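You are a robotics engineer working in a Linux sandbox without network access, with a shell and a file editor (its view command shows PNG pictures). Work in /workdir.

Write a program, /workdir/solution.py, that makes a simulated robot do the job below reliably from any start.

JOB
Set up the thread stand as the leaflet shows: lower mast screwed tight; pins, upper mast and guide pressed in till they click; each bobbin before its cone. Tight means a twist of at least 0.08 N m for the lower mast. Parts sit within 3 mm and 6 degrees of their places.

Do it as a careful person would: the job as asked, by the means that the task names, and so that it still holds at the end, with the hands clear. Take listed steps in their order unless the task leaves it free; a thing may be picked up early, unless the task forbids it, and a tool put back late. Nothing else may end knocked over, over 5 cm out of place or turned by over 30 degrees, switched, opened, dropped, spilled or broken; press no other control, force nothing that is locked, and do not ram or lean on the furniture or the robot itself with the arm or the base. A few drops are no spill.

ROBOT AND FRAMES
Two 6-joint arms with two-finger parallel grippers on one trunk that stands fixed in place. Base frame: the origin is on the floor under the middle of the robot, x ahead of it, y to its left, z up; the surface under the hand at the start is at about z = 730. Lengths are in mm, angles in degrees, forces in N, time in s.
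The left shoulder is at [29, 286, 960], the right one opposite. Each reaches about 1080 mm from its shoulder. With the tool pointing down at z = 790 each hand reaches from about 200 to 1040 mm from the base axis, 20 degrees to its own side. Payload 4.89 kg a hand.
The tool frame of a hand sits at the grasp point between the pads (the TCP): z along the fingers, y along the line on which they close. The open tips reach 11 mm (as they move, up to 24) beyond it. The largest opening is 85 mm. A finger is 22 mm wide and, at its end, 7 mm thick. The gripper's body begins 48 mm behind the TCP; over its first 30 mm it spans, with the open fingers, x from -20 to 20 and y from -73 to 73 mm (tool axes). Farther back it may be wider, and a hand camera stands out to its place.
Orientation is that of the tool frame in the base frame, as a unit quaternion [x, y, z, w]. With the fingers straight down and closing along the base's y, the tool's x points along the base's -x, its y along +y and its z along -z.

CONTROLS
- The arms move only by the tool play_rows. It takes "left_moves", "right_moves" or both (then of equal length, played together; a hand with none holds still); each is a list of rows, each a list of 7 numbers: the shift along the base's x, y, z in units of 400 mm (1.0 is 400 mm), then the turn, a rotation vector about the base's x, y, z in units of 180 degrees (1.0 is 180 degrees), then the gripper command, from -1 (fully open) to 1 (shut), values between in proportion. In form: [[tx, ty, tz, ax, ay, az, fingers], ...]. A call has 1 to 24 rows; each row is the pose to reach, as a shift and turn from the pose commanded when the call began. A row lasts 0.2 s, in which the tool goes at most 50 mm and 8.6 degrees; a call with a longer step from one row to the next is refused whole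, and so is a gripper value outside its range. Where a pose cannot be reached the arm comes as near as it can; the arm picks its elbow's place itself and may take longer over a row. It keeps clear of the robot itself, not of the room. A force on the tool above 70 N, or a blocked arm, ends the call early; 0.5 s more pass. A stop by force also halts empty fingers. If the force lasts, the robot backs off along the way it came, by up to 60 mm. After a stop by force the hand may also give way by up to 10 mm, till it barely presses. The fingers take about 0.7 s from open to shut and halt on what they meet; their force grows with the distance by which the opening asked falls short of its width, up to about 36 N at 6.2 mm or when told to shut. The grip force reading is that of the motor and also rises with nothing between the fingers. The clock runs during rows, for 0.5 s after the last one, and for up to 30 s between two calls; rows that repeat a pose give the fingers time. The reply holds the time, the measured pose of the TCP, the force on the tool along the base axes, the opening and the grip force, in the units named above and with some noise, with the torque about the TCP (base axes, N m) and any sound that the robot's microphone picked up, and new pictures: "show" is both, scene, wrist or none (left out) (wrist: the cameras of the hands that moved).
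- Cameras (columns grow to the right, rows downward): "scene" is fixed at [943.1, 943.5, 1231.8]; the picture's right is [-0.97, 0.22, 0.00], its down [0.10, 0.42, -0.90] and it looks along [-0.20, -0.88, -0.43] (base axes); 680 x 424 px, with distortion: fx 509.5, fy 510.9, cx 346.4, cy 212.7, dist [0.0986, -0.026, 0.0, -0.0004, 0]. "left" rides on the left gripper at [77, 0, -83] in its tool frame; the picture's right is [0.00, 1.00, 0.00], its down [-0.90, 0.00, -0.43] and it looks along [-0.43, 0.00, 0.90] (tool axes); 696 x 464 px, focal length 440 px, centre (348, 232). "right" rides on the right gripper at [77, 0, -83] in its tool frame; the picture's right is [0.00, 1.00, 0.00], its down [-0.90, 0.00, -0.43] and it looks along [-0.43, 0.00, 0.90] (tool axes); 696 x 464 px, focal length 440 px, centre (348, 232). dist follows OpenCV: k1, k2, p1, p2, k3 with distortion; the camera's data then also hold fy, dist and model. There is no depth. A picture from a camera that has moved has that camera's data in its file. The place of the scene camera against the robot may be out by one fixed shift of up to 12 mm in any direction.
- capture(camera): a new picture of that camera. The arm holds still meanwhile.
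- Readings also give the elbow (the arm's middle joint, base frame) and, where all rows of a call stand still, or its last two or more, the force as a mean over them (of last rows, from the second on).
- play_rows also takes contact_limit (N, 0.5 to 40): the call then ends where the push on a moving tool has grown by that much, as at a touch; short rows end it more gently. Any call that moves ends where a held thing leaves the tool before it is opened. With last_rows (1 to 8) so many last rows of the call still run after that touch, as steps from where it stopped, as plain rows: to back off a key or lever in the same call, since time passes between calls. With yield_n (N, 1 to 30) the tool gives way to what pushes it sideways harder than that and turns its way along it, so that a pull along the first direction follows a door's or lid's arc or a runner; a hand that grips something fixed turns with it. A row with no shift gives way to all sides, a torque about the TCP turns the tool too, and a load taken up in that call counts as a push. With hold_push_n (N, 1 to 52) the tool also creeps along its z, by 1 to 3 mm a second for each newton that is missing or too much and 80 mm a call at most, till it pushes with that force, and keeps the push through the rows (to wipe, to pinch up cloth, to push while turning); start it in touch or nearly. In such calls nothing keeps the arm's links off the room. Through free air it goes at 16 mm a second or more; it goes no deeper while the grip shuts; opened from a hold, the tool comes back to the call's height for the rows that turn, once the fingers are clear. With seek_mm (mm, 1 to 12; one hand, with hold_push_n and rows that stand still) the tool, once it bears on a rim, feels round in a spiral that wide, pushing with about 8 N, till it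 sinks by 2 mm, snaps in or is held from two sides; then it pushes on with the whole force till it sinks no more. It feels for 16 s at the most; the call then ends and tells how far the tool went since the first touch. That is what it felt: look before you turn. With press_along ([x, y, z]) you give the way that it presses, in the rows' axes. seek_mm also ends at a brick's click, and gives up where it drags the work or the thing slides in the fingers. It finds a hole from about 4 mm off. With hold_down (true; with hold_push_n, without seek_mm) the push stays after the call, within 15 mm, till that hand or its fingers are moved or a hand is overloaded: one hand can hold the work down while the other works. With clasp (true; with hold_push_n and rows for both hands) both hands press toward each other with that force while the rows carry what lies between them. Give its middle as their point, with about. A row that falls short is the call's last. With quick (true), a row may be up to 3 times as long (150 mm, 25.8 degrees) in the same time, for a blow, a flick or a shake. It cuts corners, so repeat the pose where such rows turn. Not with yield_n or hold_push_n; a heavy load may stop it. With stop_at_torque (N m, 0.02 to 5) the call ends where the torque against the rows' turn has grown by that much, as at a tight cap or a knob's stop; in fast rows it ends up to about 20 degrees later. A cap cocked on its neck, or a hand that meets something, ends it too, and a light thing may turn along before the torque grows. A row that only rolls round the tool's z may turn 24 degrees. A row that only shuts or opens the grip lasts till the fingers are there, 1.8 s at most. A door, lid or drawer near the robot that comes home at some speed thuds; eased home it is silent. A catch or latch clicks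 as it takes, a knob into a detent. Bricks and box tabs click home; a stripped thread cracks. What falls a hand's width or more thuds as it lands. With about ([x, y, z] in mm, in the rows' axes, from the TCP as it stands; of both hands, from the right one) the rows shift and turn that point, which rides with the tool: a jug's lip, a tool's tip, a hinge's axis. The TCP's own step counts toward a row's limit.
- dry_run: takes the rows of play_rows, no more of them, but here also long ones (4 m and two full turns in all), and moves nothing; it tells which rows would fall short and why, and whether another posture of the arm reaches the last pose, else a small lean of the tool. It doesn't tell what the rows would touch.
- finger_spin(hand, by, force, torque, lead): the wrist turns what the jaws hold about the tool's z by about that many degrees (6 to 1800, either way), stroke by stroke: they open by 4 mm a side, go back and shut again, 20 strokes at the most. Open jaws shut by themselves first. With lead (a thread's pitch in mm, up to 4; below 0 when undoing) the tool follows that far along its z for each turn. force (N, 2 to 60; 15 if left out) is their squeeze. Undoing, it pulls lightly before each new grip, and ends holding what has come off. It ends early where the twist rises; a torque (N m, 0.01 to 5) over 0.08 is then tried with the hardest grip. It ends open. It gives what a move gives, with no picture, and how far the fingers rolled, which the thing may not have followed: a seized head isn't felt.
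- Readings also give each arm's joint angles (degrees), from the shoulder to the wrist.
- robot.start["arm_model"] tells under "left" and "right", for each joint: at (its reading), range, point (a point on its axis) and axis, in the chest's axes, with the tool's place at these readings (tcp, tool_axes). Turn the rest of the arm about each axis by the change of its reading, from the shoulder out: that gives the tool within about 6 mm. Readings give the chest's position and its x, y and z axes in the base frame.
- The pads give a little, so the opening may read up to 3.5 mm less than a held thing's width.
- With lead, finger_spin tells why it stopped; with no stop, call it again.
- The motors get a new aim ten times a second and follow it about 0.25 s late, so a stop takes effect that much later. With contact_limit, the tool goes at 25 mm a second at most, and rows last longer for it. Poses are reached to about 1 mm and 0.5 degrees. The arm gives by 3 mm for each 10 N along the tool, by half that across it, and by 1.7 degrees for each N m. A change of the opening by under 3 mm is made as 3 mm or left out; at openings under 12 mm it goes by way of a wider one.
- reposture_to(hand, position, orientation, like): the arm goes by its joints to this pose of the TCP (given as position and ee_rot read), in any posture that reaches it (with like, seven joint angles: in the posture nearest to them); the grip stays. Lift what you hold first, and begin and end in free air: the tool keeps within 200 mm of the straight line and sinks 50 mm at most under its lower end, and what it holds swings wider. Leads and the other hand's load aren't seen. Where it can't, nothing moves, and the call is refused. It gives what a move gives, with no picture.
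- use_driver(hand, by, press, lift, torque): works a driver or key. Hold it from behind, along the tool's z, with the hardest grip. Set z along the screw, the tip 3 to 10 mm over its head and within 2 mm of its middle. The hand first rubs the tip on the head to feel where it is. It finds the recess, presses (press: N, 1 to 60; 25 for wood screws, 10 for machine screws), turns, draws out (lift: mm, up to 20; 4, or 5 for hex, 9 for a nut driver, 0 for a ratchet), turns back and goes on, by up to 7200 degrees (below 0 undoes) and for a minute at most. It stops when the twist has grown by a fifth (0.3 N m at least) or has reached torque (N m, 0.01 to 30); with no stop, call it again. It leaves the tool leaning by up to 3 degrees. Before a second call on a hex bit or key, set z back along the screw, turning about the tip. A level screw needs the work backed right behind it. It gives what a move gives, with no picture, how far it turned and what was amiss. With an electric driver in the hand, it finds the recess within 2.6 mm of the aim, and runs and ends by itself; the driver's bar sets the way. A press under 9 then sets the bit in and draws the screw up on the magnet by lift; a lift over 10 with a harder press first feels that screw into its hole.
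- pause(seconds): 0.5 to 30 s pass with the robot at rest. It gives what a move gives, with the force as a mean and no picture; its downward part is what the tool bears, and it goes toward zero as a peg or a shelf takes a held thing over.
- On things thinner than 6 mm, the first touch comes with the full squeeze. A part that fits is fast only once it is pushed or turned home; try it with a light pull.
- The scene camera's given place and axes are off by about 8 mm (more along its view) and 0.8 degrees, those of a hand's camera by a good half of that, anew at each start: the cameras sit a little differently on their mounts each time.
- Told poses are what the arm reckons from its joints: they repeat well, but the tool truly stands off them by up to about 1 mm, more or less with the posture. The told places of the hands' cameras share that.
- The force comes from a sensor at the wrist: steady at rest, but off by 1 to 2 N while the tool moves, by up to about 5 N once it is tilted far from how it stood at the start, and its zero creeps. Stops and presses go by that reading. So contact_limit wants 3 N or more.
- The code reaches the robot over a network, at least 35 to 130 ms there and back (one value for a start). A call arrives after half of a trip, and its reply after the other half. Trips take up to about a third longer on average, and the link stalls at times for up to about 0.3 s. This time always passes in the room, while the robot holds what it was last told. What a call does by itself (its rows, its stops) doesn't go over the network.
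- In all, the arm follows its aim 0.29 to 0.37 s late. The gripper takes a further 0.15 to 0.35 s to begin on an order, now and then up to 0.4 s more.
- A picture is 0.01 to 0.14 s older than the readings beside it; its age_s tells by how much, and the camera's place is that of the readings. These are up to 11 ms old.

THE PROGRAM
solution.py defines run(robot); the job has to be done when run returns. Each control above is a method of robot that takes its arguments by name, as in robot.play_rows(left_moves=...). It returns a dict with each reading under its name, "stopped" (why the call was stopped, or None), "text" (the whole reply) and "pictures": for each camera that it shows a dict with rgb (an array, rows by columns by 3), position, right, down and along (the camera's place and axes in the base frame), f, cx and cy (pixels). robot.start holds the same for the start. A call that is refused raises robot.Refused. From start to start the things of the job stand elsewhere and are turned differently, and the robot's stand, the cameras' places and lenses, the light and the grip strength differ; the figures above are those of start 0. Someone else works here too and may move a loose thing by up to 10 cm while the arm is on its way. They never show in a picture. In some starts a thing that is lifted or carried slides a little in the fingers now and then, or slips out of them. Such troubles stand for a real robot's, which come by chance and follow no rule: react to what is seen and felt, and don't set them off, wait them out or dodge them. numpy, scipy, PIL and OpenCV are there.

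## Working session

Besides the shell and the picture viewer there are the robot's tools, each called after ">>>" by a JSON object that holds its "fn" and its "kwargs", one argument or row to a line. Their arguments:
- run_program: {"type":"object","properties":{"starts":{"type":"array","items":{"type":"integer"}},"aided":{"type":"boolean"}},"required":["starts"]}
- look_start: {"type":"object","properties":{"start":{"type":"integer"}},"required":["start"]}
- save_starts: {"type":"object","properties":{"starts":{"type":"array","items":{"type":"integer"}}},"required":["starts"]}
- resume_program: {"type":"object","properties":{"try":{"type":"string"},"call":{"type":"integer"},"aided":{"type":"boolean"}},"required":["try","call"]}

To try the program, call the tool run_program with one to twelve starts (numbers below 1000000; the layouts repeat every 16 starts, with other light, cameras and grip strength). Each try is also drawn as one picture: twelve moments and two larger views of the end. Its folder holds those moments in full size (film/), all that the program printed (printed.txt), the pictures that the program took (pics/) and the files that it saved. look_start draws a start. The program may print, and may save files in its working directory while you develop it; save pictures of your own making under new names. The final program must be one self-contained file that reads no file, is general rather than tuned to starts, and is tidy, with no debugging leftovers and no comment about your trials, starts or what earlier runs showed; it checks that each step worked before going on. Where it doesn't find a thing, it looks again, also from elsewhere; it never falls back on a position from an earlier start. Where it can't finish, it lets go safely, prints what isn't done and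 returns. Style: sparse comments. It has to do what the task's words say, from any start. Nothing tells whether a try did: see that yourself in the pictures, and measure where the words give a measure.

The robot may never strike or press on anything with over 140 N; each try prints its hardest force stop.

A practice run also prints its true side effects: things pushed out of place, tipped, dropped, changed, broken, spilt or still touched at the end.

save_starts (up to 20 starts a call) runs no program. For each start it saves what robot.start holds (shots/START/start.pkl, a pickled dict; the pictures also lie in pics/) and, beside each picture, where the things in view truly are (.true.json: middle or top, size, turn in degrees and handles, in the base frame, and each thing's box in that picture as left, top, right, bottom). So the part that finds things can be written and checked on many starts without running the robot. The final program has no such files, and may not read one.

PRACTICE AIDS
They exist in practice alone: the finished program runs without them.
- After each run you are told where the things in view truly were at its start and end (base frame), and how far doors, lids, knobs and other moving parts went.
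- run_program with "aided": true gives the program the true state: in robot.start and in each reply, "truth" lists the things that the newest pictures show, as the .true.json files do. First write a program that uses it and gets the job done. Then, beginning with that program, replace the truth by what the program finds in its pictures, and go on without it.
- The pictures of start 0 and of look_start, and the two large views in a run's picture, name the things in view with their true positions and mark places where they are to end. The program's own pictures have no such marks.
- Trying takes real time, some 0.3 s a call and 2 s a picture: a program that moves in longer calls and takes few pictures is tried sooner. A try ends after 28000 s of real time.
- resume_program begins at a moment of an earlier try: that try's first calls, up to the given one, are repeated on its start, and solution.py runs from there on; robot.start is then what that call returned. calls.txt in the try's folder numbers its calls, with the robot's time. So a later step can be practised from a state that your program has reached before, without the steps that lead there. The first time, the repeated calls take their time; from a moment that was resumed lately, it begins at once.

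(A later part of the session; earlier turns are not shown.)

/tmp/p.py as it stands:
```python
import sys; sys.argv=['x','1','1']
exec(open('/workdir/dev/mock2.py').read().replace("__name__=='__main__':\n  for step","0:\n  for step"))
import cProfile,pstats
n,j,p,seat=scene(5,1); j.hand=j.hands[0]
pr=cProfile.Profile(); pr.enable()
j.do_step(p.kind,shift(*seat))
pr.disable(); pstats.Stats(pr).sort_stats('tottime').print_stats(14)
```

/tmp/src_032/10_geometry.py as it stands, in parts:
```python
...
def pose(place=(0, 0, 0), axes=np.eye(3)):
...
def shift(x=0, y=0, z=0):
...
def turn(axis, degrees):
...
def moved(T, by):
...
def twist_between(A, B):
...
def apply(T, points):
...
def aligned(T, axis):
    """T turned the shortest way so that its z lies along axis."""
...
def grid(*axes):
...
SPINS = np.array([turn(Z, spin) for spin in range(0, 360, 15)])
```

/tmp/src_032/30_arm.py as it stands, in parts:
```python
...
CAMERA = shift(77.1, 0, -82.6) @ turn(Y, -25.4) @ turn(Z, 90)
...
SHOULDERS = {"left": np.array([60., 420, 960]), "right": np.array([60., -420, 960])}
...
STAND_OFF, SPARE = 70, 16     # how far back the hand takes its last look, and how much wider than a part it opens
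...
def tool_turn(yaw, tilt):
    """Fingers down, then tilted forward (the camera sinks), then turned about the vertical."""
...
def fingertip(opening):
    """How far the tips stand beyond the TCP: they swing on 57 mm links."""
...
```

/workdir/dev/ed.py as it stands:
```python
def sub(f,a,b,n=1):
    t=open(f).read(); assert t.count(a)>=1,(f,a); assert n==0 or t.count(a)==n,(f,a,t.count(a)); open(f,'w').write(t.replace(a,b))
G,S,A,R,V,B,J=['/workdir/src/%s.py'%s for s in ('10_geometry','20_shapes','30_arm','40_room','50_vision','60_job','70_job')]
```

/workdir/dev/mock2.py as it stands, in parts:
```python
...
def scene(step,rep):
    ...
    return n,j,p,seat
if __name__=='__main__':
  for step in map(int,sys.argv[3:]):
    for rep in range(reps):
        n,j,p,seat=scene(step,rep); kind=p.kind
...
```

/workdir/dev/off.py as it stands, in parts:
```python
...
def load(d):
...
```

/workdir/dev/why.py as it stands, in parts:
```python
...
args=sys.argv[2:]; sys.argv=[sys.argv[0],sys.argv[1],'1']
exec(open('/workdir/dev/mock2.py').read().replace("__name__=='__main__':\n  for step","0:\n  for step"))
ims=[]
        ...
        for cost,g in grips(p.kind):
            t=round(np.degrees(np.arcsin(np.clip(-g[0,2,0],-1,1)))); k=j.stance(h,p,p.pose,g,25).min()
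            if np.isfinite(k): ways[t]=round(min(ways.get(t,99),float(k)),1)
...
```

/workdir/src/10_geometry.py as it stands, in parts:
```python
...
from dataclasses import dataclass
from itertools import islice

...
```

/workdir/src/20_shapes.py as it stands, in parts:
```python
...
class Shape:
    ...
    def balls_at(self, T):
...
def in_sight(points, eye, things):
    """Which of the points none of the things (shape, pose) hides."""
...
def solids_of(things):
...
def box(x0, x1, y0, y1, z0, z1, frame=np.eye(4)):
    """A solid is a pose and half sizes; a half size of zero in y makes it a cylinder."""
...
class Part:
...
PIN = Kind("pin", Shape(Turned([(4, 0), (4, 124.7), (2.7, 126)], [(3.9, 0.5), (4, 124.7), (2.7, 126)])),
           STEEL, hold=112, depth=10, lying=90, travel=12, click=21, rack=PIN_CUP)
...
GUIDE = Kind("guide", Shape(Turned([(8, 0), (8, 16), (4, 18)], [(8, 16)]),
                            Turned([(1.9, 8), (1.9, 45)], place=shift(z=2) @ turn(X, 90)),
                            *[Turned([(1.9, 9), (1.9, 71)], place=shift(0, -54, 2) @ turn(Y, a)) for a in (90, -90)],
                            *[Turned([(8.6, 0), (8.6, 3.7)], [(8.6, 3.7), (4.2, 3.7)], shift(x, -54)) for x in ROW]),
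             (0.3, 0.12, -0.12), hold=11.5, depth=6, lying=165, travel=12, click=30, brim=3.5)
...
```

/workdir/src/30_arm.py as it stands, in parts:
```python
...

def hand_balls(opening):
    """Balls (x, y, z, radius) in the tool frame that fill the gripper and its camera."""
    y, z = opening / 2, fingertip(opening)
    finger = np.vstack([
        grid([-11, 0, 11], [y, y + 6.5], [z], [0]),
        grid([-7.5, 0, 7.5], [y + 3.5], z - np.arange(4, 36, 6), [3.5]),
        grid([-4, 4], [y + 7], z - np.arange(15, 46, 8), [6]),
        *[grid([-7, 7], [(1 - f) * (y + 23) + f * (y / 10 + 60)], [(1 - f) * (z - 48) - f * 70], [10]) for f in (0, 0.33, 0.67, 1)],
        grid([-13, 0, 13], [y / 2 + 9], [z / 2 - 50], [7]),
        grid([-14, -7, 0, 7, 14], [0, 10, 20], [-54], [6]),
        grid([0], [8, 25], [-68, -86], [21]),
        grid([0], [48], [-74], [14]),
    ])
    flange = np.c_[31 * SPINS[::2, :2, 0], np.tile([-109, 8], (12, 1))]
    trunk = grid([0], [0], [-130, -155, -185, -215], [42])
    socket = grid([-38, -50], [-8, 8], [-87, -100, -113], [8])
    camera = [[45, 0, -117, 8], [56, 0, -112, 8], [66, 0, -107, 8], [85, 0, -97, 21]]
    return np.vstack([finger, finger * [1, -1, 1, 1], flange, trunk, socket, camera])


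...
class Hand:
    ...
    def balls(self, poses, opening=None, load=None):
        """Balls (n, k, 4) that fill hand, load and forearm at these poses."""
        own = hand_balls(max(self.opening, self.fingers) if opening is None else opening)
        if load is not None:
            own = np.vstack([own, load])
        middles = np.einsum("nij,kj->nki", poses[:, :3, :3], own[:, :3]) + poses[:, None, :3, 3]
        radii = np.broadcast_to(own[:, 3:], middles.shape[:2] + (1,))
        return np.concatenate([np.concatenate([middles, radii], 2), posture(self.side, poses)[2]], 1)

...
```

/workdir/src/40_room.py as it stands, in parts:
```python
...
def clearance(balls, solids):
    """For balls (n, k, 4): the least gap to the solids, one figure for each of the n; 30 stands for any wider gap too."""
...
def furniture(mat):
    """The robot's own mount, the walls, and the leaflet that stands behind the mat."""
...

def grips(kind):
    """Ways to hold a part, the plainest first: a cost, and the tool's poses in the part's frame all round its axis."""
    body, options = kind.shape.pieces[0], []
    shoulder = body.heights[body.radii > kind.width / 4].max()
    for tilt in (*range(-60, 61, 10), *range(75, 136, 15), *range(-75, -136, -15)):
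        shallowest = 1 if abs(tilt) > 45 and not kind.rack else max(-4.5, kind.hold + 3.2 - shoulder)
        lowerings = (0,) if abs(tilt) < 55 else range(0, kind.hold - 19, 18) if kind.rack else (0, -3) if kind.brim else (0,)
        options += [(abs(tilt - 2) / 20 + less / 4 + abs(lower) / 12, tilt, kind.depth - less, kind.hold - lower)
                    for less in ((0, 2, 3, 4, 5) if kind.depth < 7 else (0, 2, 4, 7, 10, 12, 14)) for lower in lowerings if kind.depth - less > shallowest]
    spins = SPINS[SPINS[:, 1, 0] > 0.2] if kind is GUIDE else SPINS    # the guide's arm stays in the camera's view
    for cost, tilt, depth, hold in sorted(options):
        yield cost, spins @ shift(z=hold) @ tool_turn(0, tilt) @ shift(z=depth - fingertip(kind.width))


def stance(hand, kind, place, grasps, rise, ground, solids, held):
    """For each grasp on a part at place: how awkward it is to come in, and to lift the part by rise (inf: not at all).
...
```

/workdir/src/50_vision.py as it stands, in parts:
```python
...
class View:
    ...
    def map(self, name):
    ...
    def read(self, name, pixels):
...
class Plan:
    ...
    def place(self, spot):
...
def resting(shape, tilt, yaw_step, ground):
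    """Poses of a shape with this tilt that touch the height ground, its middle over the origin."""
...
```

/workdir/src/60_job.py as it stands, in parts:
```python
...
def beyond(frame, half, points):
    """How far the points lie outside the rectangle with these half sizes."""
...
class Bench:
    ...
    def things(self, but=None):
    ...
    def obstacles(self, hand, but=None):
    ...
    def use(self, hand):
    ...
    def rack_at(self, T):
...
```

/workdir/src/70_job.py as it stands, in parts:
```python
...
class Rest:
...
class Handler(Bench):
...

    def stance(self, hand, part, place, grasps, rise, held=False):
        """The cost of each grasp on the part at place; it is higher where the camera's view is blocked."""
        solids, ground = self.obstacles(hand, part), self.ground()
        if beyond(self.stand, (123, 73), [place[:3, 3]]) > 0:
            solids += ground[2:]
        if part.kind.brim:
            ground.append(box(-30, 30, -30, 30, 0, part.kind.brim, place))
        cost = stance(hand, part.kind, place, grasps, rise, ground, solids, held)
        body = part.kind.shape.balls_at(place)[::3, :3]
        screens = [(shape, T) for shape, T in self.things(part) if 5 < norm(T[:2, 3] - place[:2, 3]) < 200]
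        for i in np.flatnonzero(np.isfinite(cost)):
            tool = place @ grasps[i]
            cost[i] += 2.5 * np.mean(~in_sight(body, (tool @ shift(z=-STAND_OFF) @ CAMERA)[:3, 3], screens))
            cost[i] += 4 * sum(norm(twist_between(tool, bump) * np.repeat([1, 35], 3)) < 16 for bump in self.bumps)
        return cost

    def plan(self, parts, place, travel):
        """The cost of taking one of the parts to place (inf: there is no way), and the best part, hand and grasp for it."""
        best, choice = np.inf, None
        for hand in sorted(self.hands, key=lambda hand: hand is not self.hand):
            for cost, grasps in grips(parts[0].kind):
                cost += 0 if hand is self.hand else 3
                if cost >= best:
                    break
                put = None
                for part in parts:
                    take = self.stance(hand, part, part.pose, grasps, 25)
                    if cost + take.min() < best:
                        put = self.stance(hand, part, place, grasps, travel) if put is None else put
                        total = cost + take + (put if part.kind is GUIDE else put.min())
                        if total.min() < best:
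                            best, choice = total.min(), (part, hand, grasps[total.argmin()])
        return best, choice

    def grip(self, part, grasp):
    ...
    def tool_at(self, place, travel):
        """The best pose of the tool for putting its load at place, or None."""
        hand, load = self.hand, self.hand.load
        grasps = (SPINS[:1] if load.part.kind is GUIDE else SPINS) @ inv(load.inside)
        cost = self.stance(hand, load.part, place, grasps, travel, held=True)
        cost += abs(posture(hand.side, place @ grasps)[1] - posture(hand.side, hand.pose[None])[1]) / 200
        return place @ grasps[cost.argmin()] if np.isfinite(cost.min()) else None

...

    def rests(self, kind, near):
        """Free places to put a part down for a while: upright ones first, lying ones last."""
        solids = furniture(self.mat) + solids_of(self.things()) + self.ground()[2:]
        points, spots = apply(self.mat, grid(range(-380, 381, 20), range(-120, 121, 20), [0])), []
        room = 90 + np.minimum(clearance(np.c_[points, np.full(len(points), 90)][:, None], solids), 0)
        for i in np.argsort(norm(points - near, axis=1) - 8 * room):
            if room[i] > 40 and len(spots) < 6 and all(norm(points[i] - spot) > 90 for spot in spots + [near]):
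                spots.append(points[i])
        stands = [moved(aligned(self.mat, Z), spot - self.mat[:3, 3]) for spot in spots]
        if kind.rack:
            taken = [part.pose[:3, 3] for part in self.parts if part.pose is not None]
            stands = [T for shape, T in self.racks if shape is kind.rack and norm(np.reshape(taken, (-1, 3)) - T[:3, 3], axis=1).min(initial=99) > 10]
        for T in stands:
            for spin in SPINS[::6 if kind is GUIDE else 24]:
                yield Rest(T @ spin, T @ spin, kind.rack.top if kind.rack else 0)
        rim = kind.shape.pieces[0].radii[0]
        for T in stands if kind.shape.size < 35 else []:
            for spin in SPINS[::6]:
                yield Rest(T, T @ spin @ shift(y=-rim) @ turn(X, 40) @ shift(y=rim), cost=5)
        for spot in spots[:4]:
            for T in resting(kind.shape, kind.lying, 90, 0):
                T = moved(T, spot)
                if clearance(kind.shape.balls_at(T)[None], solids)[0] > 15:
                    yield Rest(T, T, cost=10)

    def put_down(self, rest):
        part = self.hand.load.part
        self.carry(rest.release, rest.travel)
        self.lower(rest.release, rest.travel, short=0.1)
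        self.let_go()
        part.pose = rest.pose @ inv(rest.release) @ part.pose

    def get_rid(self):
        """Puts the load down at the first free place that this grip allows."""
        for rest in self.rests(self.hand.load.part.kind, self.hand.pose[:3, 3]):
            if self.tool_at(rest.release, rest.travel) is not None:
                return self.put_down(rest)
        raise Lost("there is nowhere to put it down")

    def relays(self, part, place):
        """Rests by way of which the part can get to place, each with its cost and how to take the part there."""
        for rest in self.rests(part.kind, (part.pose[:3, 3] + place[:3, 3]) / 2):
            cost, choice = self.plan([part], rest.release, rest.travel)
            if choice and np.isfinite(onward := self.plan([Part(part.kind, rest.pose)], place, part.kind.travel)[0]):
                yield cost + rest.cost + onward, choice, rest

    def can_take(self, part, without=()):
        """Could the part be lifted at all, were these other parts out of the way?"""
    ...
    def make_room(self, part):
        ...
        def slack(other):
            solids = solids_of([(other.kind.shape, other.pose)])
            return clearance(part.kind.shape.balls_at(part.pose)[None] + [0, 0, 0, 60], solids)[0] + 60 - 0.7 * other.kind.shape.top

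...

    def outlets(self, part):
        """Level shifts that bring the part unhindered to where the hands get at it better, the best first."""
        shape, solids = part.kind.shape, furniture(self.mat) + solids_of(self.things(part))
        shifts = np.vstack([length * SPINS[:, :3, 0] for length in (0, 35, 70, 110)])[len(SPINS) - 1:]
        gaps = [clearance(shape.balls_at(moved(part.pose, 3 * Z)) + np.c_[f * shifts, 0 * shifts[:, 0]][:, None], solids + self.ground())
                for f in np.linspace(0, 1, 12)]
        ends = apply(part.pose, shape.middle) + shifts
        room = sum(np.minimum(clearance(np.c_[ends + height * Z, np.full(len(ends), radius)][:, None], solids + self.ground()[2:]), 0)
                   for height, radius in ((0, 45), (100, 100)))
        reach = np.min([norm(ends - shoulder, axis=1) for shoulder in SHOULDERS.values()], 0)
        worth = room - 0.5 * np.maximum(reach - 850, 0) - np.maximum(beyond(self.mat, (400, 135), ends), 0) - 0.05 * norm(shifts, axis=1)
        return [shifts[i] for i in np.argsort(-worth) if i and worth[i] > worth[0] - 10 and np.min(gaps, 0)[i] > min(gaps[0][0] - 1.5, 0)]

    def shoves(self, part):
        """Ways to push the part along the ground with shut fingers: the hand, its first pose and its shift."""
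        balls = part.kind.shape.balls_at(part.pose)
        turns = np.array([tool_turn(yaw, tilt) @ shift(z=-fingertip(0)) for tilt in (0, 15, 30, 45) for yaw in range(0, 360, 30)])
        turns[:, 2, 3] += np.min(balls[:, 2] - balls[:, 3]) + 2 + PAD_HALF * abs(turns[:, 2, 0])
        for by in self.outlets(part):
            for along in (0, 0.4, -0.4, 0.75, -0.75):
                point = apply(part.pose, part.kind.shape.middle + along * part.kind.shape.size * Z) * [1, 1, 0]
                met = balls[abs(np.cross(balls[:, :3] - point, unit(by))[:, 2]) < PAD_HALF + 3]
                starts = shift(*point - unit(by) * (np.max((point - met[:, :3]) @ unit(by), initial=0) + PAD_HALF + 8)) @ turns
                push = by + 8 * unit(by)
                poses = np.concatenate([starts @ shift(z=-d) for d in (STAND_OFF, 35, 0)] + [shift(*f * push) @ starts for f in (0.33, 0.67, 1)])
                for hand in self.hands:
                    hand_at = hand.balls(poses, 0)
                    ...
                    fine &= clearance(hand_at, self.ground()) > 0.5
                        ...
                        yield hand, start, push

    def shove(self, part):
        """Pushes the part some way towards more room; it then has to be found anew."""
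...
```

```bash
cd /workdir && cat > /tmp/e.py <<'E'
exec(open('/workdir/dev/ed.py').read())
sub(G,'''from itertools import islice''','''from functools import lru_cache
from itertools import islice''')
sub(A,'''def hand_balls(''','''@lru_cache
def hand_balls(''')
sub(A,'''np.einsum("nij,kj->nki", poses[:, :3, :3], own[:, :3]) + poses[:, None, :3, 3]''','''own[:, :3] @ poses[:, :3, :3].transpose(0, 2, 1) + poses[:, None, :3, 3]''')
sub(J,'''[None] + [0, 0, 0, 60], solids)[0] + 60 - 0.7''','''[None] + [0, 0, 0, 100], solids)[0] + 100 - 0.7''')
sub(J,'''    def stance(self, hand, part, place, grasps, rise, held=False):
        """The cost of each grasp on the part at place; it is higher where the camera's view is blocked."""
        solids, ground = self.obstacles(hand, part), self.ground()
        if beyond(self.stand, (123, 73), [place[:3, 3]]) > 0:
            solids += ground[2:]
        if part.kind.brim:
            ground.append(box(-30, 30, -30, 30, 0, part.kind.brim, place))
        cost = stance(hand, part.kind, place, grasps, rise, ground, solids, held)
        body = part.kind.shape.balls_at(place)[::3, :3]
        screens = [(shape, T) for shape, T in self.things(part) if 5 < norm(T[:2, 3] - place[:2, 3]) < 200]
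        for i in np.flatnonzero(np.isfinite(cost)):
            tool = place @ grasps[i]
            cost[i] += 2.5 * np.mean(~in_sight(body, (tool @ shift(z=-STAND_OFF) @ CAMERA)[:3, 3], screens))
            cost[i] += 4 * sum(norm(twist_between(tool, bump) * np.repeat([1, 35], 3)) < 16 for bump in self.bumps)
        return cost
''','''    def judge(self, hand, part, place, rise, held=False):
        """Makes a function that tells the cost of each grasp on the part at place; a blocked view adds to it."""
        solids, ground = self.obstacles(hand, part), self.ground()
        if beyond(self.stand, (123, 73), [place[:3, 3]]) > 0:
            solids += ground[2:]
        if part.kind.brim:
            ground.append(box(-30, 30, -30, 30, 0, part.kind.brim, place))
        body = part.kind.shape.balls_at(place)[::3, :3]
        screens = [(shape, T) for shape, T in self.things(part) if 5 < norm(T[:2, 3] - place[:2, 3]) < 200]

        def costs(grasps):
            cost = stance(hand, part.kind, place, grasps, rise, ground, solids, held)
            for i in np.flatnonzero(np.isfinite(cost)):
                tool = place @ grasps[i]
                cost[i] += 2.5 * np.mean(~in_sight(body, (tool @ shift(z=-STAND_OFF) @ CAMERA)[:3, 3], screens))
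                cost[i] += 4 * sum(norm(twist_between(tool, bump) * np.repeat([1, 35], 3)) < 16 for bump in self.bumps)
            return cost
        return costs
''')
sub(J,'''        for hand in sorted(self.hands, key=lambda hand: hand is not self.hand):
            for cost, grasps in grips(parts[0].kind):
                cost += 0 if hand is self.hand else 3
                if cost >= best:
                    break
                put = None
                for part in parts:
                    take = self.stance(hand, part, part.pose, grasps, 25)
                    if cost + take.min() < best:
                        put = self.stance(hand, part, place, grasps, travel) if put is None else put
                        total = cost + take + (put if part.kind is GUIDE else put.min())
                        if total.min() < best:
                            best, choice = total.min(), (part, hand, grasps[total.argmin()])
        return best, choice
''','''        for hand, part in product(sorted(self.hands, key=lambda hand: hand is not self.hand), parts):
            taking, putting = self.judge(hand, part, part.pose, 25), self.judge(hand, part, place, travel)
            for cost, grasps in grips(part.kind):
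                cost += 0 if hand is self.hand else 3
                if cost >= best:
                    break
                total = cost + taking(grasps)
                if total.min() < best:
                    total += putting(grasps) if part.kind is GUIDE else putting(grasps).min()
                if total.min() < best:
                    best, choice = total.min(), (part, hand, grasps[total.argmin()])
        return best, choice
''')
sub(G,'import islice','import islice, product')
sub(J,'''self.stance(hand, load.part, place, grasps, travel, held=True)''','''self.judge(hand, load.part, place, travel, held=True)(grasps)''')
sub(R,'''def grips(kind):''','''@lru_cache
def grips(kind):''')
sub(R,'''    for cost, tilt, depth, hold in sorted(options):
        yield cost, spins @ shift(z=hold) @ tool_turn(0, tilt) @ shift(z=depth - fingertip(kind.width))
''','''    return [(cost, spins @ shift(z=hold) @ tool_turn(0, tilt) @ shift(z=depth - fingertip(kind.width)))
            for cost, tilt, depth, hold in sorted(options)]
''')
sub('dev/why.py','j.stance(h,p,p.pose,g,25)','j.judge(h,p,p.pose,25)(g)')
E
python3 /tmp/e.py; OMP_NUM_THREADS=1 python3 /tmp/p.py | cut -c1-150 | head -18
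```

```text
plan cone holder left cost 0 tilt 75 tip 27.9 close 1.00 [0. 0. 0.] 0.0 grip 26.4/26.4 0N
  left -4.0 0plan cone holder left cost 0 tilt 20 tip 33.8 close 1.00 [0. 0. 0.] 0.0 grip 26.4/26.4 0N
  sunk 8.0 [0. 0.]  left -4.1 0  OK t 60
         10816565 function calls (10816557 primitive calls) in 17.440 seconds

   Ordered by: internal time
   List reduced from 311 to 14 due to restriction <14>

   ncalls  tottime  percall  cumtime  percall filename:lineno(function)
     5603    5.667    0.001    9.116    0.002 sol:503(clearance)
   353261    1.254    0.000    1.254    0.000 {method 'reduce' of 'numpy.ufunc' objects}
     6138    0.969    0.000    3.012    0.000 sol:353(posture)
     3266    0.727    0.000    2.333    0.001 sol:479(balls)
   262206    0.396    0.000    0.396    0.000 {built-in method builtins.abs}
```

```bash
cd /workdir && cat > /tmp/p.py <<'E'
import sys; sys.argv=['x','1','1']
exec(open('/workdir/dev/mock2.py').read().replace("__name__=='__main__':\n  for step","0:\n  for step"))
n,j,p,seat=scene(2,0); j.hand=j.hands[0]
print(j.stand[:3,3].round(),[(q.kind.name,apply(inv(j.stand),q.pose[:3,3])[:2].round().tolist()) for q in j.parts if q.pose is not None and q.kind.shape.top>50])
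def ways(place,rise):
    for h in j.hands:
        w={}; f=j.judge(h,p,place,rise)
        for cost,g in grips(p.kind):
            t=round(np.degrees(np.arctan2(-g[0,2,0],-g[0,2,2]))); k=f(g).min()
            if np.isfinite(k): w[t]=round(min(w.get(t,99),float(k)),1)
        print('  ',h.side,w)
ways(p.pose,25); print('seat'); ways(j.stand@shift(*seat),12)
for r in j.rests(PIN,p.pose[:3,3]):
    print(apply(inv(j.mat),r.pose[:3,3]).round(),r.pose[:3,2].round(1)); ways(r.pose,r.travel)
E
OMP_NUM_THREADS=1 python3 /tmp/p.py | cut -c1-250 | head -40
```

```text
[725. 124. 754.] [('lower mast', [-0.0, 54.0]), ('pin', [-80.0, 0.0]), ('pin', [-195.0, 16.0]), ('pin', [-250.0, 140.0]), ('red cone', [298.0, 266.0]), ('cream cone', [-292.0, 62.0]), ('teal cone', [-204.0, 84.0]), ('upper mast', [329.0, 125.0])]
   left {90: 0.8, -90: 0.8, 105: 1.6, -105: 1.6}
   right {}
seat
   left {0: 0.0, 10: 0.0, -10: 0.0, 20: 0.0, -20: 0.0, 30: 0.0, -30: 0.0, 40: 0.0, -40: 0.0, 50: 0.0, -50: 0.0, 60: 0.0, -60: 0.0, 75: 0.0, -75: 0.9}
   right {0: 0.6, 10: 0.0, -10: 0.0, 20: 0.0, -20: 0.0, 30: 0.0, -30: 0.0, 40: 0.0, -40: 0.0, 50: 0.0, -50: 0.0, 60: 0.0, -60: 0.1, 75: 0.0, -75: 1.1}
[-306.  113.    1.] [0. 0. 1.]
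   left {30: 0.4, -30: 0.6, 40: 0.1, -40: 0.1, 50: 0.3, -50: 0.0, 60: 0.4, -60: 0.0, 75: 2.6, -75: 1.0}
   right {}
[-196.  114.    0.] [-0. -0.  1.]
   left {10: 1.4, -10: 1.5, 20: 0.1, -20: 0.2, 30: 0.0, -30: 0.0, 40: 0.0, -40: 0.0, 50: 0.0, -50: 0.0, 60: 0.4, -60: 0.0, 75: 1.2, -75: 1.9}
   right {50: 1.1, 60: 1.1}
[-430.  -70.    4.] [ 0. -1.  0.]
   left {}
   right {}
[-330.  -70.    4.] [ 1. -0.  0.]
   left {120: 0.0, 105: 0.0, 90: 1.0}
   right {}
[-430.   30.    4.] [-1.  0.  0.]
   left {-60: 0.0, -75: 0.0, -90: 1.2}
   right {}
[-430.   30.    4.] [ 0. -1.  0.]
   left {}
   right {}
[-330.  130.    4.] [0. 1. 0.]
   left {}
   right {}
[-430.  130.    4.] [-1.  0.  0.]
   left {}
   right {}
[-230.  -90.    4.] [ 1. -0.  0.]
   left {105: 0.1, 90: 0.0, 120: 0.3, 75: 2.0}
   right {}
[-330.   10.    4.] [-1.  0.  0.]
   left {-60: 0.4, -75: 0.0, -90: 0.1}
   right {}
```

```bash
cd /workdir && cat > /tmp/e.py <<'E'
exec(open('/workdir/dev/ed.py').read())
t=open(J).read(); a=t.index('    def rests('); b=t.index('    def put_down(')
open(J,'w').write(t[:a]+'''    def ease(self, points, part):
        """How well the hands would get at the part at each point: worse near other things, far out or off the mat."""
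        solids = furniture(self.mat) + solids_of(self.things(part)) + self.ground()[2:]
        room = [clearance(np.c_[points + height * Z, np.full(len(points), radius)][:, None], solids) for height, radius in ((0, 70), (100, 100))]
        reach = np.min([norm(points - shoulder, axis=1) for shoulder in SHOULDERS.values()], 0)
        return np.minimum(room, 0).sum(0) - 0.4 * np.maximum(reach - 750, 0) - np.maximum(beyond(self.mat, (400, 135), points), 0)

    def rests(self, part, near):
        """Free places to put a part down for a while: upright ones first, lying ones last."""
        kind, spots = part.kind, []
        points = apply(self.mat, grid(range(-380, 381, 20), range(-120, 121, 20), [0]))
        for point in points[np.argsort(norm(points - near, axis=1) - 8 * self.ease(points, part))]:
            if len(spots) < 6 and all(norm(point - spot) > 90 for spot in spots + [near]):
                spots.append(point)
        stands = [moved(aligned(self.mat, Z), spot - self.mat[:3, 3]) for spot in spots]
        if kind.rack:
            filled = [self.rack_at(other.pose) for other in self.parts if other.pose is not None]
            rests = [Rest(T, T, kind.rack.top) for shape, T in self.racks if shape is kind.rack and not any(T is R for R in filled)]
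        else:
            rests = [Rest(T @ spin, T @ spin) for T in stands for spin in SPINS[::6 if kind is GUIDE else 24]]
        rim = kind.shape.pieces[0].radii[0]
        if kind.shape.size < 35:
            rests += [Rest(T, T @ spin @ shift(y=-rim) @ turn(X, 40) @ shift(y=rim), cost=5) for T in stands for spin in SPINS[::6]]
        if kind is not GUIDE:
            rests += [Rest(moved(T, spot), moved(T, spot), cost=10) for spot in spots[:4] for T in resting(kind.shape, kind.lying, 90, 0)]
        solids = furniture(self.mat) + solids_of(self.things(part)) + self.ground()[2:]
        return [rest for rest in rests if rest.travel or clearance(kind.shape.balls_at(rest.release)[None], solids)[0] > 15]

'''+t[b:])
sub(J,'self.rests(self.hand.load.part.kind,','self.rests(self.hand.load.part,')
sub(J,'self.rests(part.kind,','self.rests(part,',2)
t=open(J).read(); a=t.index('    def outlets('); b=t.index('    def shoves(')
open(J,'w').write(t[:a]+'''    def outlets(self, part):
        """Level shifts that bring the part unhindered to where the hands get at it better, the best first."""
        solids = furniture(self.mat) + solids_of(self.things(part)) + self.ground()
        shifts = np.vstack([0 * X] + [length * SPINS[:, :3, 0] for length in (35, 70, 110)])
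        balls = part.kind.shape.balls_at(moved(part.pose, 3 * Z))
        gaps = np.min([clearance(balls + np.c_[f * shifts, 0 * shifts[:, 0]][:, None], solids) for f in np.linspace(0, 1, 12)], 0)
        worth = self.ease(apply(part.pose, part.kind.shape.middle) + shifts, part) - 0.05 * norm(shifts, axis=1)
        return [shifts[i] for i in np.argsort(-worth) if i and worth[i] > worth[0] - 10 and gaps[i] > min(gaps[0] - 1.5, 0)]

'''+t[b:])
E
python3 /tmp/e.py; export OMP_NUM_THREADS=1; timeout 570 python3 dev/mock2.py 1 8 0 2 8 16 > /tmp/o1 2>&1 & timeout 570 python3 dev/mock2.py 1 8 5 11 14; wait; cat /tmp/o1
```

```text
ok   5 0 L13 cone holder [-165.  -89.   19.] 180 cpu5 l75 l-30  []
ok   5 1 L2 cone holder [-198.  -80.   19.] 165 cpu9 l75 l20  []
FAIL 5 2 L15 cone holder [-232.  252.   10.] 75 cpu31   ['there was no way to take it as it lay']
FAIL 5 3 L10 cone holder [-21.  -7.  35.] -90 cpu22   ['there was no way to take it as it lay']
FAIL 5 4 L6 cone holder [-151.  -12.   19.] -30 cpu41   ['there was no way to take it as it lay']
ok   5 5 L4 cone holder [-121.  -48.   35.] 30 cpu16 l-60 l-75  []
ok   5 6 L14 cone holder [-287.  -89.   19.] -45 cpu8 l-75 l20  []
ok   5 7 L8 cone holder [-274.   24.   19.] -150 cpu3 l90 l30  []
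FAIL 11 0 L14 cap [181. -90.  11.] -45 cpu8 l0 r-75 ASIDE guide ['no free way for the right hand', 'there was no way to take it as it lay']
FAIL 11 1 L0 cap [ -19. -181.    2.] 30 cpu10  SHOVE cap left [-30. -30.   0.] 0 SHOVE cap left [-30. -30.   0.] 0 SHOVE cap left [-30. -30.   0.] 0 SHOVE cap left [30. 30.  0.] 0 SHOVE cap left [-30. -30.   0.] 0 ['there was no way to take it as it lay']
FAIL 11 2 L11 cap [ -95. -195.    2.] -75 cpu8  SHOVE cap left [ 11. -42.   0.] 0 SHOVE cap left [ -0. -43.   0.] 15 SHOVE cap left [ -0. -43.   0.] 15 SHOVE cap left [ -0. -43.   0.] 15 SHOVE cap left [ -0. -43.   0.] 15 ['there was no way to take it as it lay']
ok   11 3 L1 cap [-143. -157.   11.] -60 cpu1 l-90  []
ok   11 4 L1 cap [-142.  -51.   11.] -135 cpu15 l75 SHOVE cap left [83. 83.  0.] 45 ['there was no way to take it as it lay']
ok   11 5 L15 cap [111. 127.  11.] -90 cpu1 l75  []
ok   11 6 L6 cap [330. 195.   2.] 75 cpu4 l90 l0  []
ok   11 7 L13 cap [ 46. -92.  27.] 120 cpu7 l90 l0 SHOVE cap left [-114.  -31.    0.] 0 ['there was no way to take it as it lay']
FAIL 14 0 L14 cream bobbin [28.  6. 26.] -150 cpu99   ['there was no way to take it as it lay']
FAIL 14 1 L4 cream bobbin [ 12. -74.  26.] 45 cpu97   ['there was no way to take it as it lay']
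FAIL 14 2 L3 cream bobbin [19. 11. 26.] 104 cpu89   ['there was no way to take it as it lay']
FAIL 14 3 L8 cream bobbin [27.  2. 26.] 60 cpu80   ['there was no way to take it as it lay']
ok   14 4 L15 cream bobbin [54. 21. 26.] 150 cpu7 l-90 l0  []
ok   14 5 L7 cream bobbin [142.  92.  10.] -30 cpu6 l50 l0  []
ok   0 0 L7 lower mast [29. -6. 28.] -180 cpu0 l50  []
ok   0 1 L15 lower mast [280. 100.  12.] 90 cpu1 l60  []
ok   0 2 L8 lower mast [15. 22. 28.] 90 cpu2 r-75  []
ok   0 3 L15 lower mast [82. 72. 12.] 105 cpu1 l75  []
ok   0 4 L2 lower mast [230.  88.  12.] 15 cpu1 l-75  []
ok   0 5 L2 lower mast [244. 126.  12.] 0 cpu12 l75 l-75  []
ok   0 6 L13 lower mast [173.  62.  12.] -30 cpu1 l50  []
ok   0 7 L0 lower mast [143.  92.  12.] -180 cpu1 l60  []
FAIL 2 0 L10 pin [-160.   50.    4.] 60 cpu60 l90 l90 l90 l90 l90 l90 l90 l90 l90 l90 ASIDE pin ASIDE pin ASIDE pin ASIDE pin ASIDE pin ['there was no way to take it as it lay']
FAIL 2 1 L10 pin [-242.  157.    4.] 15 cpu45  SHOVE pin left [30. 30.  0.] 30 ['there was no way to take it as it lay']
ok   2 2 L12 pin [-68.  33.  20.] 15 cpu2 l-75  []
ok   2 3 L15 pin [  8. -34.  20.] 135 cpu8 l90 l-90  []
ok   2 4 L7 pin [ -5. -19.  20.] 15 cpu1 l60  []
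FAIL 2 5 L3 pin [-91.  37.  20.] -16 cpu58 l90 l90 l90 l90 l90 l90 l90 l90 l90 l90 ASIDE pin ASIDE pin ASIDE pin ASIDE pin ASIDE pin ['there was no way to take it as it lay']
ok   2 6 L3 pin [-115.    6.   20.] -121 cpu1 l75  []
ok   2 7 L15 pin [-139.   93.    4.] 90 cpu1 l75  []
ok   8 0 L0 cream cone [-276. -134.   22.] 15 cpu1 l50  []
ok   8 1 L4 cream cone [-310.  -25.   22.] -180 cpu1 l40  []
ok   8 2 L15 cream cone [-401.  104.   22.] 75 cpu1 l-50  []
ok   8 3 L8 cream cone [-364.   50.   22.] 90 cpu4 l-60 l30  []
ok   8 4 L8 cream cone [-345.   19.   22.] 150 cpu4 l-60 l30  []
ok   8 5 L13 cream cone [ -56. -149.   22.] -15 cpu0 l40  []
ok   8 6 L6 cream cone [-318.   -6.   22.] -60 cpu1 l40  []
ok   8 7 L8 cream cone [-365.   11.   22.] -90 cpu1 l40  []
ok   16 0 L9 upper mast [127.  40.   6.] 105 cpu1 l90  []
ok   16 1 L6 upper mast [283.  72.   6.] 15 cpu1 l-75  []
ok   16 2 L11 upper mast [109.  91.   6.] 45 cpu1 l-90  []
ok   16 3 L8 upper mast [230.  90.   6.] -150 cpu1 l75  []
ok   16 4 L12 upper mast [281.  -4.   6.] -45 cpu1 l60  []
ok   16 5 L14 upper mast [130.  66.   6.] -75 cpu1 l-90  []
ok   16 6 L7 upper mast [255. 116.   6.] 15 cpu1 l-90  []
ok   16 7 L1 upper mast [280. 115.   6.] 0 cpu2 l-75  []
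```

```bash
cd /workdir && sed -i 's/j.rests(PIN,p.pose\[:3,3\])/j.rests(p,p.pose[:3,3])/' /tmp/p.py && cat >> /tmp/p.py <<'E'
print('onward')
place=j.stand@shift(*seat)
for r in j.rests(p,(p.pose[:3,3]+place[:3,3])/2):
    print(apply(inv(j.mat),r.pose[:3,3]).round(),r.pose[:3,2].round(1),round(j.plan([p],r.release,r.travel)[0],1),round(j.plan([Part(PIN,r.pose)],place,12)[0],1))
h=j.hands[0]; f=j.judge(h,p,place,12); g0=j.judge(h,p,r.pose,25)
for cost,g in grips(PIN):
    t=round(np.degrees(np.arctan2(-g[0,2,0],-g[0,2,2])))
    if abs(t) in (60,75) and np.isfinite(g0(g).min()): print(t,(g[0]@[0,0,24,1]).round(1),g0(g).min(),f(g).min())
E
OMP_NUM_THREADS=1 python3 /tmp/p.py | cut -c1-250 | grep -v "right {}" | tail -n +7
```

```text
   left {30: 0.4, -30: 0.6, 40: 0.1, -40: 0.1, 50: 0.3, -50: 0.0, 60: 0.4, -60: 0.0, 75: 2.6, -75: 1.0}
[-196.  114.    0.] [-0. -0.  1.]
   left {10: 1.4, -10: 1.5, 20: 0.1, -20: 0.2, 30: 0.0, -30: 0.0, 40: 0.0, -40: 0.0, 50: 0.0, -50: 0.0, 60: 0.4, -60: 0.0, 75: 1.2, -75: 1.9}
   right {50: 1.1, 60: 1.1}
[230.  50.   4.] [ 1. -0.  0.]
   left {90: 0.0, -90: 0.0, 75: 0.0, -75: 0.0}
   right {75: 0.0, 90: 0.0, -90: 0.7, 105: 0.0, -105: 0.5, -75: 1.0, 120: 0.0, -120: 0.5, 60: 0.0, -60: 1.4}
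[230. 150.   4.] [0. 1. 0.]
   left {60: 0.0, -60: 0.0, 75: 0.0, -75: 0.0, 90: 0.0, -90: 0.0}
   right {60: 0.0, -60: 0.0, 75: 0.0, -75: 0.0, 90: 0.0, -90: 0.0, 105: 0.0, -105: 0.0, 120: 0.0, -120: 0.0}
[130. 150.   4.] [-1.  0.  0.]
   left {105: 0.0, -105: 0.0, 90: 0.0, -90: 0.0}
   right {60: 0.5, -60: 0.0, 75: 0.5, -75: 0.0, 90: 0.7, -90: 0.0, 105: 1.0, -105: 0.0, 120: 1.4, -120: 0.0}
[ 150. -170.    4.] [ 0. -1.  0.]
   left {90: 0.0, -90: 0.0, 105: 0.0, -105: 0.0, 120: 0.0, -120: 0.0, 75: 0.0, -75: 0.0}
   right {60: 0.0, -60: 0.0, 75: 0.0, -75: 0.0, 90: 0.0, -90: 0.0, 105: 0.0, -105: 0.0, 120: 0.0, -120: 0.0}
[ 250. -170.    4.] [ 1. -0.  0.]
   left {60: 0.0, -60: 0.6, 75: 0.0, -75: 0.2, 90: 0.0, -90: 0.0, 105: 0.0, -105: 0.0, 120: 0.0, -120: 0.0}
   right {60: 0.0, -60: 0.1, 75: 0.0, -75: 0.0, 90: 0.0, -90: 0.0, 105: 0.0, -105: 0.0, 120: 0.0, -120: 0.0}
[250. -70.   4.] [0. 1. 0.]
   left {60: 0.0, -60: 0.0, 75: 0.0, -75: 0.0, 90: 0.0, -90: 0.0, 105: 0.0, -105: 0.0}
   right {60: 0.0, -60: 0.0, 75: 0.0, -75: 0.0, 90: 0.0, -90: 0.0, 105: 0.0, -105: 0.0, 120: 0.0, -120: 0.0}
[150. -70.   4.] [-1.  0.  0.]
   left {60: 0.0, -60: 0.0, 75: 0.0, -75: 0.0, 90: 0.0, -90: 0.0, 105: 0.2, -105: 0.0, 120: 0.6, -120: 0.0}
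   right {60: 0.0, -60: 0.0, 75: 0.0, -75: 0.0, 90: 0.0, -90: 0.0, 105: 0.0, -105: 0.0, 120: 0.1, -120: 0.0}
[230.  50.   4.] [0. 1. 0.]
   left {75: 0.0, -75: 0.0, 90: 0.0, -90: 0.0, 60: 0.0, -60: 0.0}
   right {75: 0.0, -75: 0.0, 90: 0.0, -90: 0.0, 60: 0.0, -60: 0.0, 105: 0.0, -105: 0.0, 120: 0.0, -120: 0.0}
onward
[-306.  113.    1.] [0. 0. 1.] inf 2.3
[-196.  114.    0.] [-0. -0.  1.] inf 1.0
[150. -10.   4.] [ 0. -1.  0.] 17.5 9.6
[250. -10.   4.] [ 1. -0.  0.] 7.7 6.7
[250.  90.   4.] [0. 1. 0.] 7.7 6.4
[150.  90.   4.] [-1.  0.  0.] 17.6 9.5
[ 150. -170.    4.] [ 0. -1.  0.] 7.7 9.7
[ 250. -170.    4.] [ 1. -0.  0.] 7.7 6.4
[250. -70.   4.] [0. 1. 0.] 7.7 6.4
[150. -70.   4.] [-1.  0.  0.] 7.8 6.4
[ 310. -170.    4.] [ 0. -1.  0.] 17.5 10.0
[ 410. -170.    4.] [ 1. -0.  0.] 17.5 9.4
[410. -70.   4.] [0. 1. 0.] 7.7 6.4
[310. -70.   4.] [-1.  0.  0.] inf 6.4
60 [ -3.4   0.  114.    1. ] 0.0 0.0
-60 [  3.4   0.  114.    1. ] 0.0 0.043110375910447044
75 [ -1.9   0.  112.5   1. ] 0.0 0.0
-75 [  1.9   0.  112.5   1. ] 0.0 0.9012476660364472
75 [ -3.8   0.  113.    1. ] 0.0 0.0
-75 [  3.8   0.  113.    1. ] 0.0 0.8897056209260221
60 [-3.4  0.  96.   1. ] 0.0 0.0
-60 [ 3.4  0.  96.   1. ] 0.0 0.04300847890796453
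75 [-1.9  0.  94.5  1. ] 0.0 0.0
-75 [ 1.9  0.  94.5  1. ] 0.0 0.9009258765464346
75 [-3.8  0.  95.   1. ] 0.0 0.0
-75 [ 3.8  0.  95.   1. ] 0.0 0.8893827424356753
60 [-3.4  0.  78.   1. ] 0.0 0.0
-60 [ 3.4  0.  78.   1. ] 0.0 0.042906686722555466
75 [-1.9  0.  76.5  1. ] 0.0 0.5397739499638333
-75 [ 1.9  0.  76.5  1. ] 0.0 0.9006040755851497
75 [-3.8  0.  77.   1. ] 0.0 0.5260137634564621
-75 [ 3.8  0.  77.   1. ] 0.0 0.8890598529719148
60 [-3.4  0.  60.   1. ] 0.0 0.0
-60 [ 3.4  0.  60.   1. ] 0.0 0.04280499940720538
75 [-1.9  0.  58.5  1. ] 0.9387003851068925 inf
-75 [ 1.9  0.  58.5  1. ] 0.9387003851068925 inf
75 [-3.8  0.  59.   1. ] 1.0505011023841024 inf
-75 [ 3.8  0.  59.   1. ] 1.0505011023840911 inf
60 [-3.4  0.  42.   1. ] 0.0 0.0
-60 [ 3.4  0.  42.   1. ] 0.0 0.04270341701492529
60 [-3.4  0.  24.   1. ] 0.0 inf
-60 [ 3.4  0.  24.   1. ] 0.0 0.16938284949021187
```

```bash
cd /workdir && cat > /tmp/e.py <<'E'
exec(open('/workdir/dev/ed.py').read())
sub(J,'''        part.pose = rest.pose @ inv(rest.release) @ part.pose
''','''        part.pose = rest.pose
''')
E
python3 /tmp/e.py; export OMP_NUM_THREADS=1; python3 dev/why.py 1 11:1 11:2 11:0 14:1 5:4 2:1 14:0 5:3; cat > /tmp/p.py <<'E'
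import sys; a=sys.argv[1:]; sys.argv=['x',a[0],'1']
exec(open('/workdir/dev/mock2.py').read().replace("__name__=='__main__':\n  for step","0:\n  for step"))
for x in a[1:]:
    step,rep=map(int,x.split(':')); n,j,p,seat=scene(step,rep); j.hand=j.hands[0]; j.use(j.hands[0])
    for k in range(4):
        print(x,apply(inv(j.mat),apply(p.pose,p.kind.shape.middle)).round(1),j.can_take(p),len(j.outlets(p)),[(inv(j.mat)[:3,:3]@o).round().tolist() for o in j.outlets(p)[:4]])
        if j.can_take(p): break
        j.shove(p)
E
python3 /tmp/p.py 1 11:1 11:2 2:1 5:4 14:1
```

```text
11:1 cap left {}
11:1 cap right {}
11:2 cap left {}
11:2 cap right {}
11:0 cap left {}
11:0 cap right {}
14:1 cream bobbin left {}
14:1 cream bobbin right {}
5:4 cone holder left {}
5:4 cone holder right {}
2:1 pin left {}
2:1 pin right {}
14:0 cream bobbin left {}
14:0 cream bobbin right {}
5:3 cone holder left {}
5:3 cone holder right {}
11:1 [ -19.2 -180.8    2.1] False 6 [[35.0, 0.0, -0.0], [-35.0, -0.0, 0.0], [70.0, 0.0, -0.0], [-70.0, -0.0, 0.0]]
  SHOVE cap left [-30. -30.   0.] 0
11:1 [  15.8 -180.8    2. ] False 5 [[35.0, 0.0, -0.0], [-35.0, -0.0, 0.0], [70.0, 0.0, -0.0], [-70.0, -0.0, 0.0]]
  SHOVE cap left [-30. -30.   0.] 0
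11:1 [  50.8 -180.8    2. ] False 5 [[35.0, 0.0, -0.0], [-35.0, -0.0, 0.0], [-70.0, -0.0, 0.0], [-110.0, -0.0, 0.0]]
  SHOVE cap left [-30. -30.   0.] 0
11:1 [  85.8 -180.8    1.9] False 4 [[-35.0, -0.0, 0.0], [-70.0, -0.0, 0.0], [-110.0, -0.0, 0.0], [35.0, 0.0, -0.0]]
  SHOVE cap left [30. 30.  0.] 0
11:2 [ -95.2 -194.6    2.1] False 7 [[34.0, 9.0, 0.0], [-34.0, 9.0, 0.0], [-35.0, -0.0, 0.0], [-70.0, -0.0, 0.0]]
  SHOVE cap left [ 11. -42.   0.] 0
11:2 [ -61.4 -185.5    2.1] False 6 [[35.0, 0.0, -0.0], [-35.0, -0.0, 0.0], [70.0, 0.0, -0.0], [-70.0, -0.0, 0.0]]
  SHOVE cap left [ -0. -43.   0.] 15
11:2 [ -26.4 -185.5    2.1] False 6 [[35.0, 0.0, -0.0], [-35.0, -0.0, 0.0], [70.0, 0.0, -0.0], [-70.0, -0.0, 0.0]]
  SHOVE cap left [ -0. -43.   0.] 15
11:2 [   8.6 -185.4    2.1] False 6 [[35.0, 0.0, -0.0], [-35.0, -0.0, 0.0], [70.0, 0.0, -0.0], [-70.0, -0.0, 0.0]]
  SHOVE cap left [ -0. -43.   0.] 15
2:1 [-241.6  157.4    4. ] False 12 [[-106.0, -29.0, -0.0], [-110.0, -0.0, -0.0], [110.0, 0.0, 0.0], [34.0, -9.0, 0.0]]
  SHOVE pin left [30. 30.  0.] 30
2:1 [-276.6  157.3    3. ] False 24 [[-106.0, -29.0, -0.0], [-110.0, -0.0, -0.0], [-68.0, -18.0, -0.0], [-70.0, -0.0, -0.0]]
2:1 [-276.6  157.3    3. ] False 24 [[-106.0, -29.0, -0.0], [-110.0, -0.0, -0.0], [-68.0, -18.0, -0.0], [-70.0, -0.0, -0.0]]
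2:1 [-276.6  157.3    3. ] False 24 [[-106.0, -29.0, -0.0], [-110.0, -0.0, -0.0], [-68.0, -18.0, -0.0], [-70.0, -0.0, -0.0]]
5:4 [-151.3  -12.5   18.5] False 18 [[-55.0, -95.0, 0.0], [-35.0, -61.0, 0.0], [-28.0, -106.0, 0.0], [-49.0, -50.0, 0.0]]
5:4 [-151.3  -12.5   18.5] False 18 [[-55.0, -95.0, 0.0], [-35.0, -61.0, 0.0], [-28.0, -106.0, 0.0], [-49.0, -50.0, 0.0]]
5:4 [-151.3  -12.5   18.5] False 18 [[-55.0, -95.0, 0.0], [-35.0, -61.0, 0.0], [-28.0, -106.0, 0.0], [-49.0, -50.0, 0.0]]
5:4 [-151.3  -12.5   18.5] False 18 [[-55.0, -95.0, 0.0], [-35.0, -61.0, 0.0], [-28.0, -106.0, 0.0], [-49.0, -50.0, 0.0]]
14:1 [ 12.2 -74.   25.7] False 22 [[18.0, -68.0, 0.0], [0.0, -70.0, 0.0], [78.0, -78.0, -0.0], [35.0, -61.0, 0.0]]
14:1 [ 12.2 -74.   25.7] False 22 [[18.0, -68.0, 0.0], [0.0, -70.0, 0.0], [78.0, -78.0, -0.0], [35.0, -61.0, 0.0]]
14:1 [ 12.2 -74.   25.7] False 22 [[18.0, -68.0, 0.0], [0.0, -70.0, 0.0], [78.0, -78.0, -0.0], [35.0, -61.0, 0.0]]
14:1 [ 12.2 -74.   25.7] False 22 [[18.0, -68.0, 0.0], [0.0, -70.0, 0.0], [78.0, -78.0, -0.0], [35.0, -61.0, 0.0]]
```

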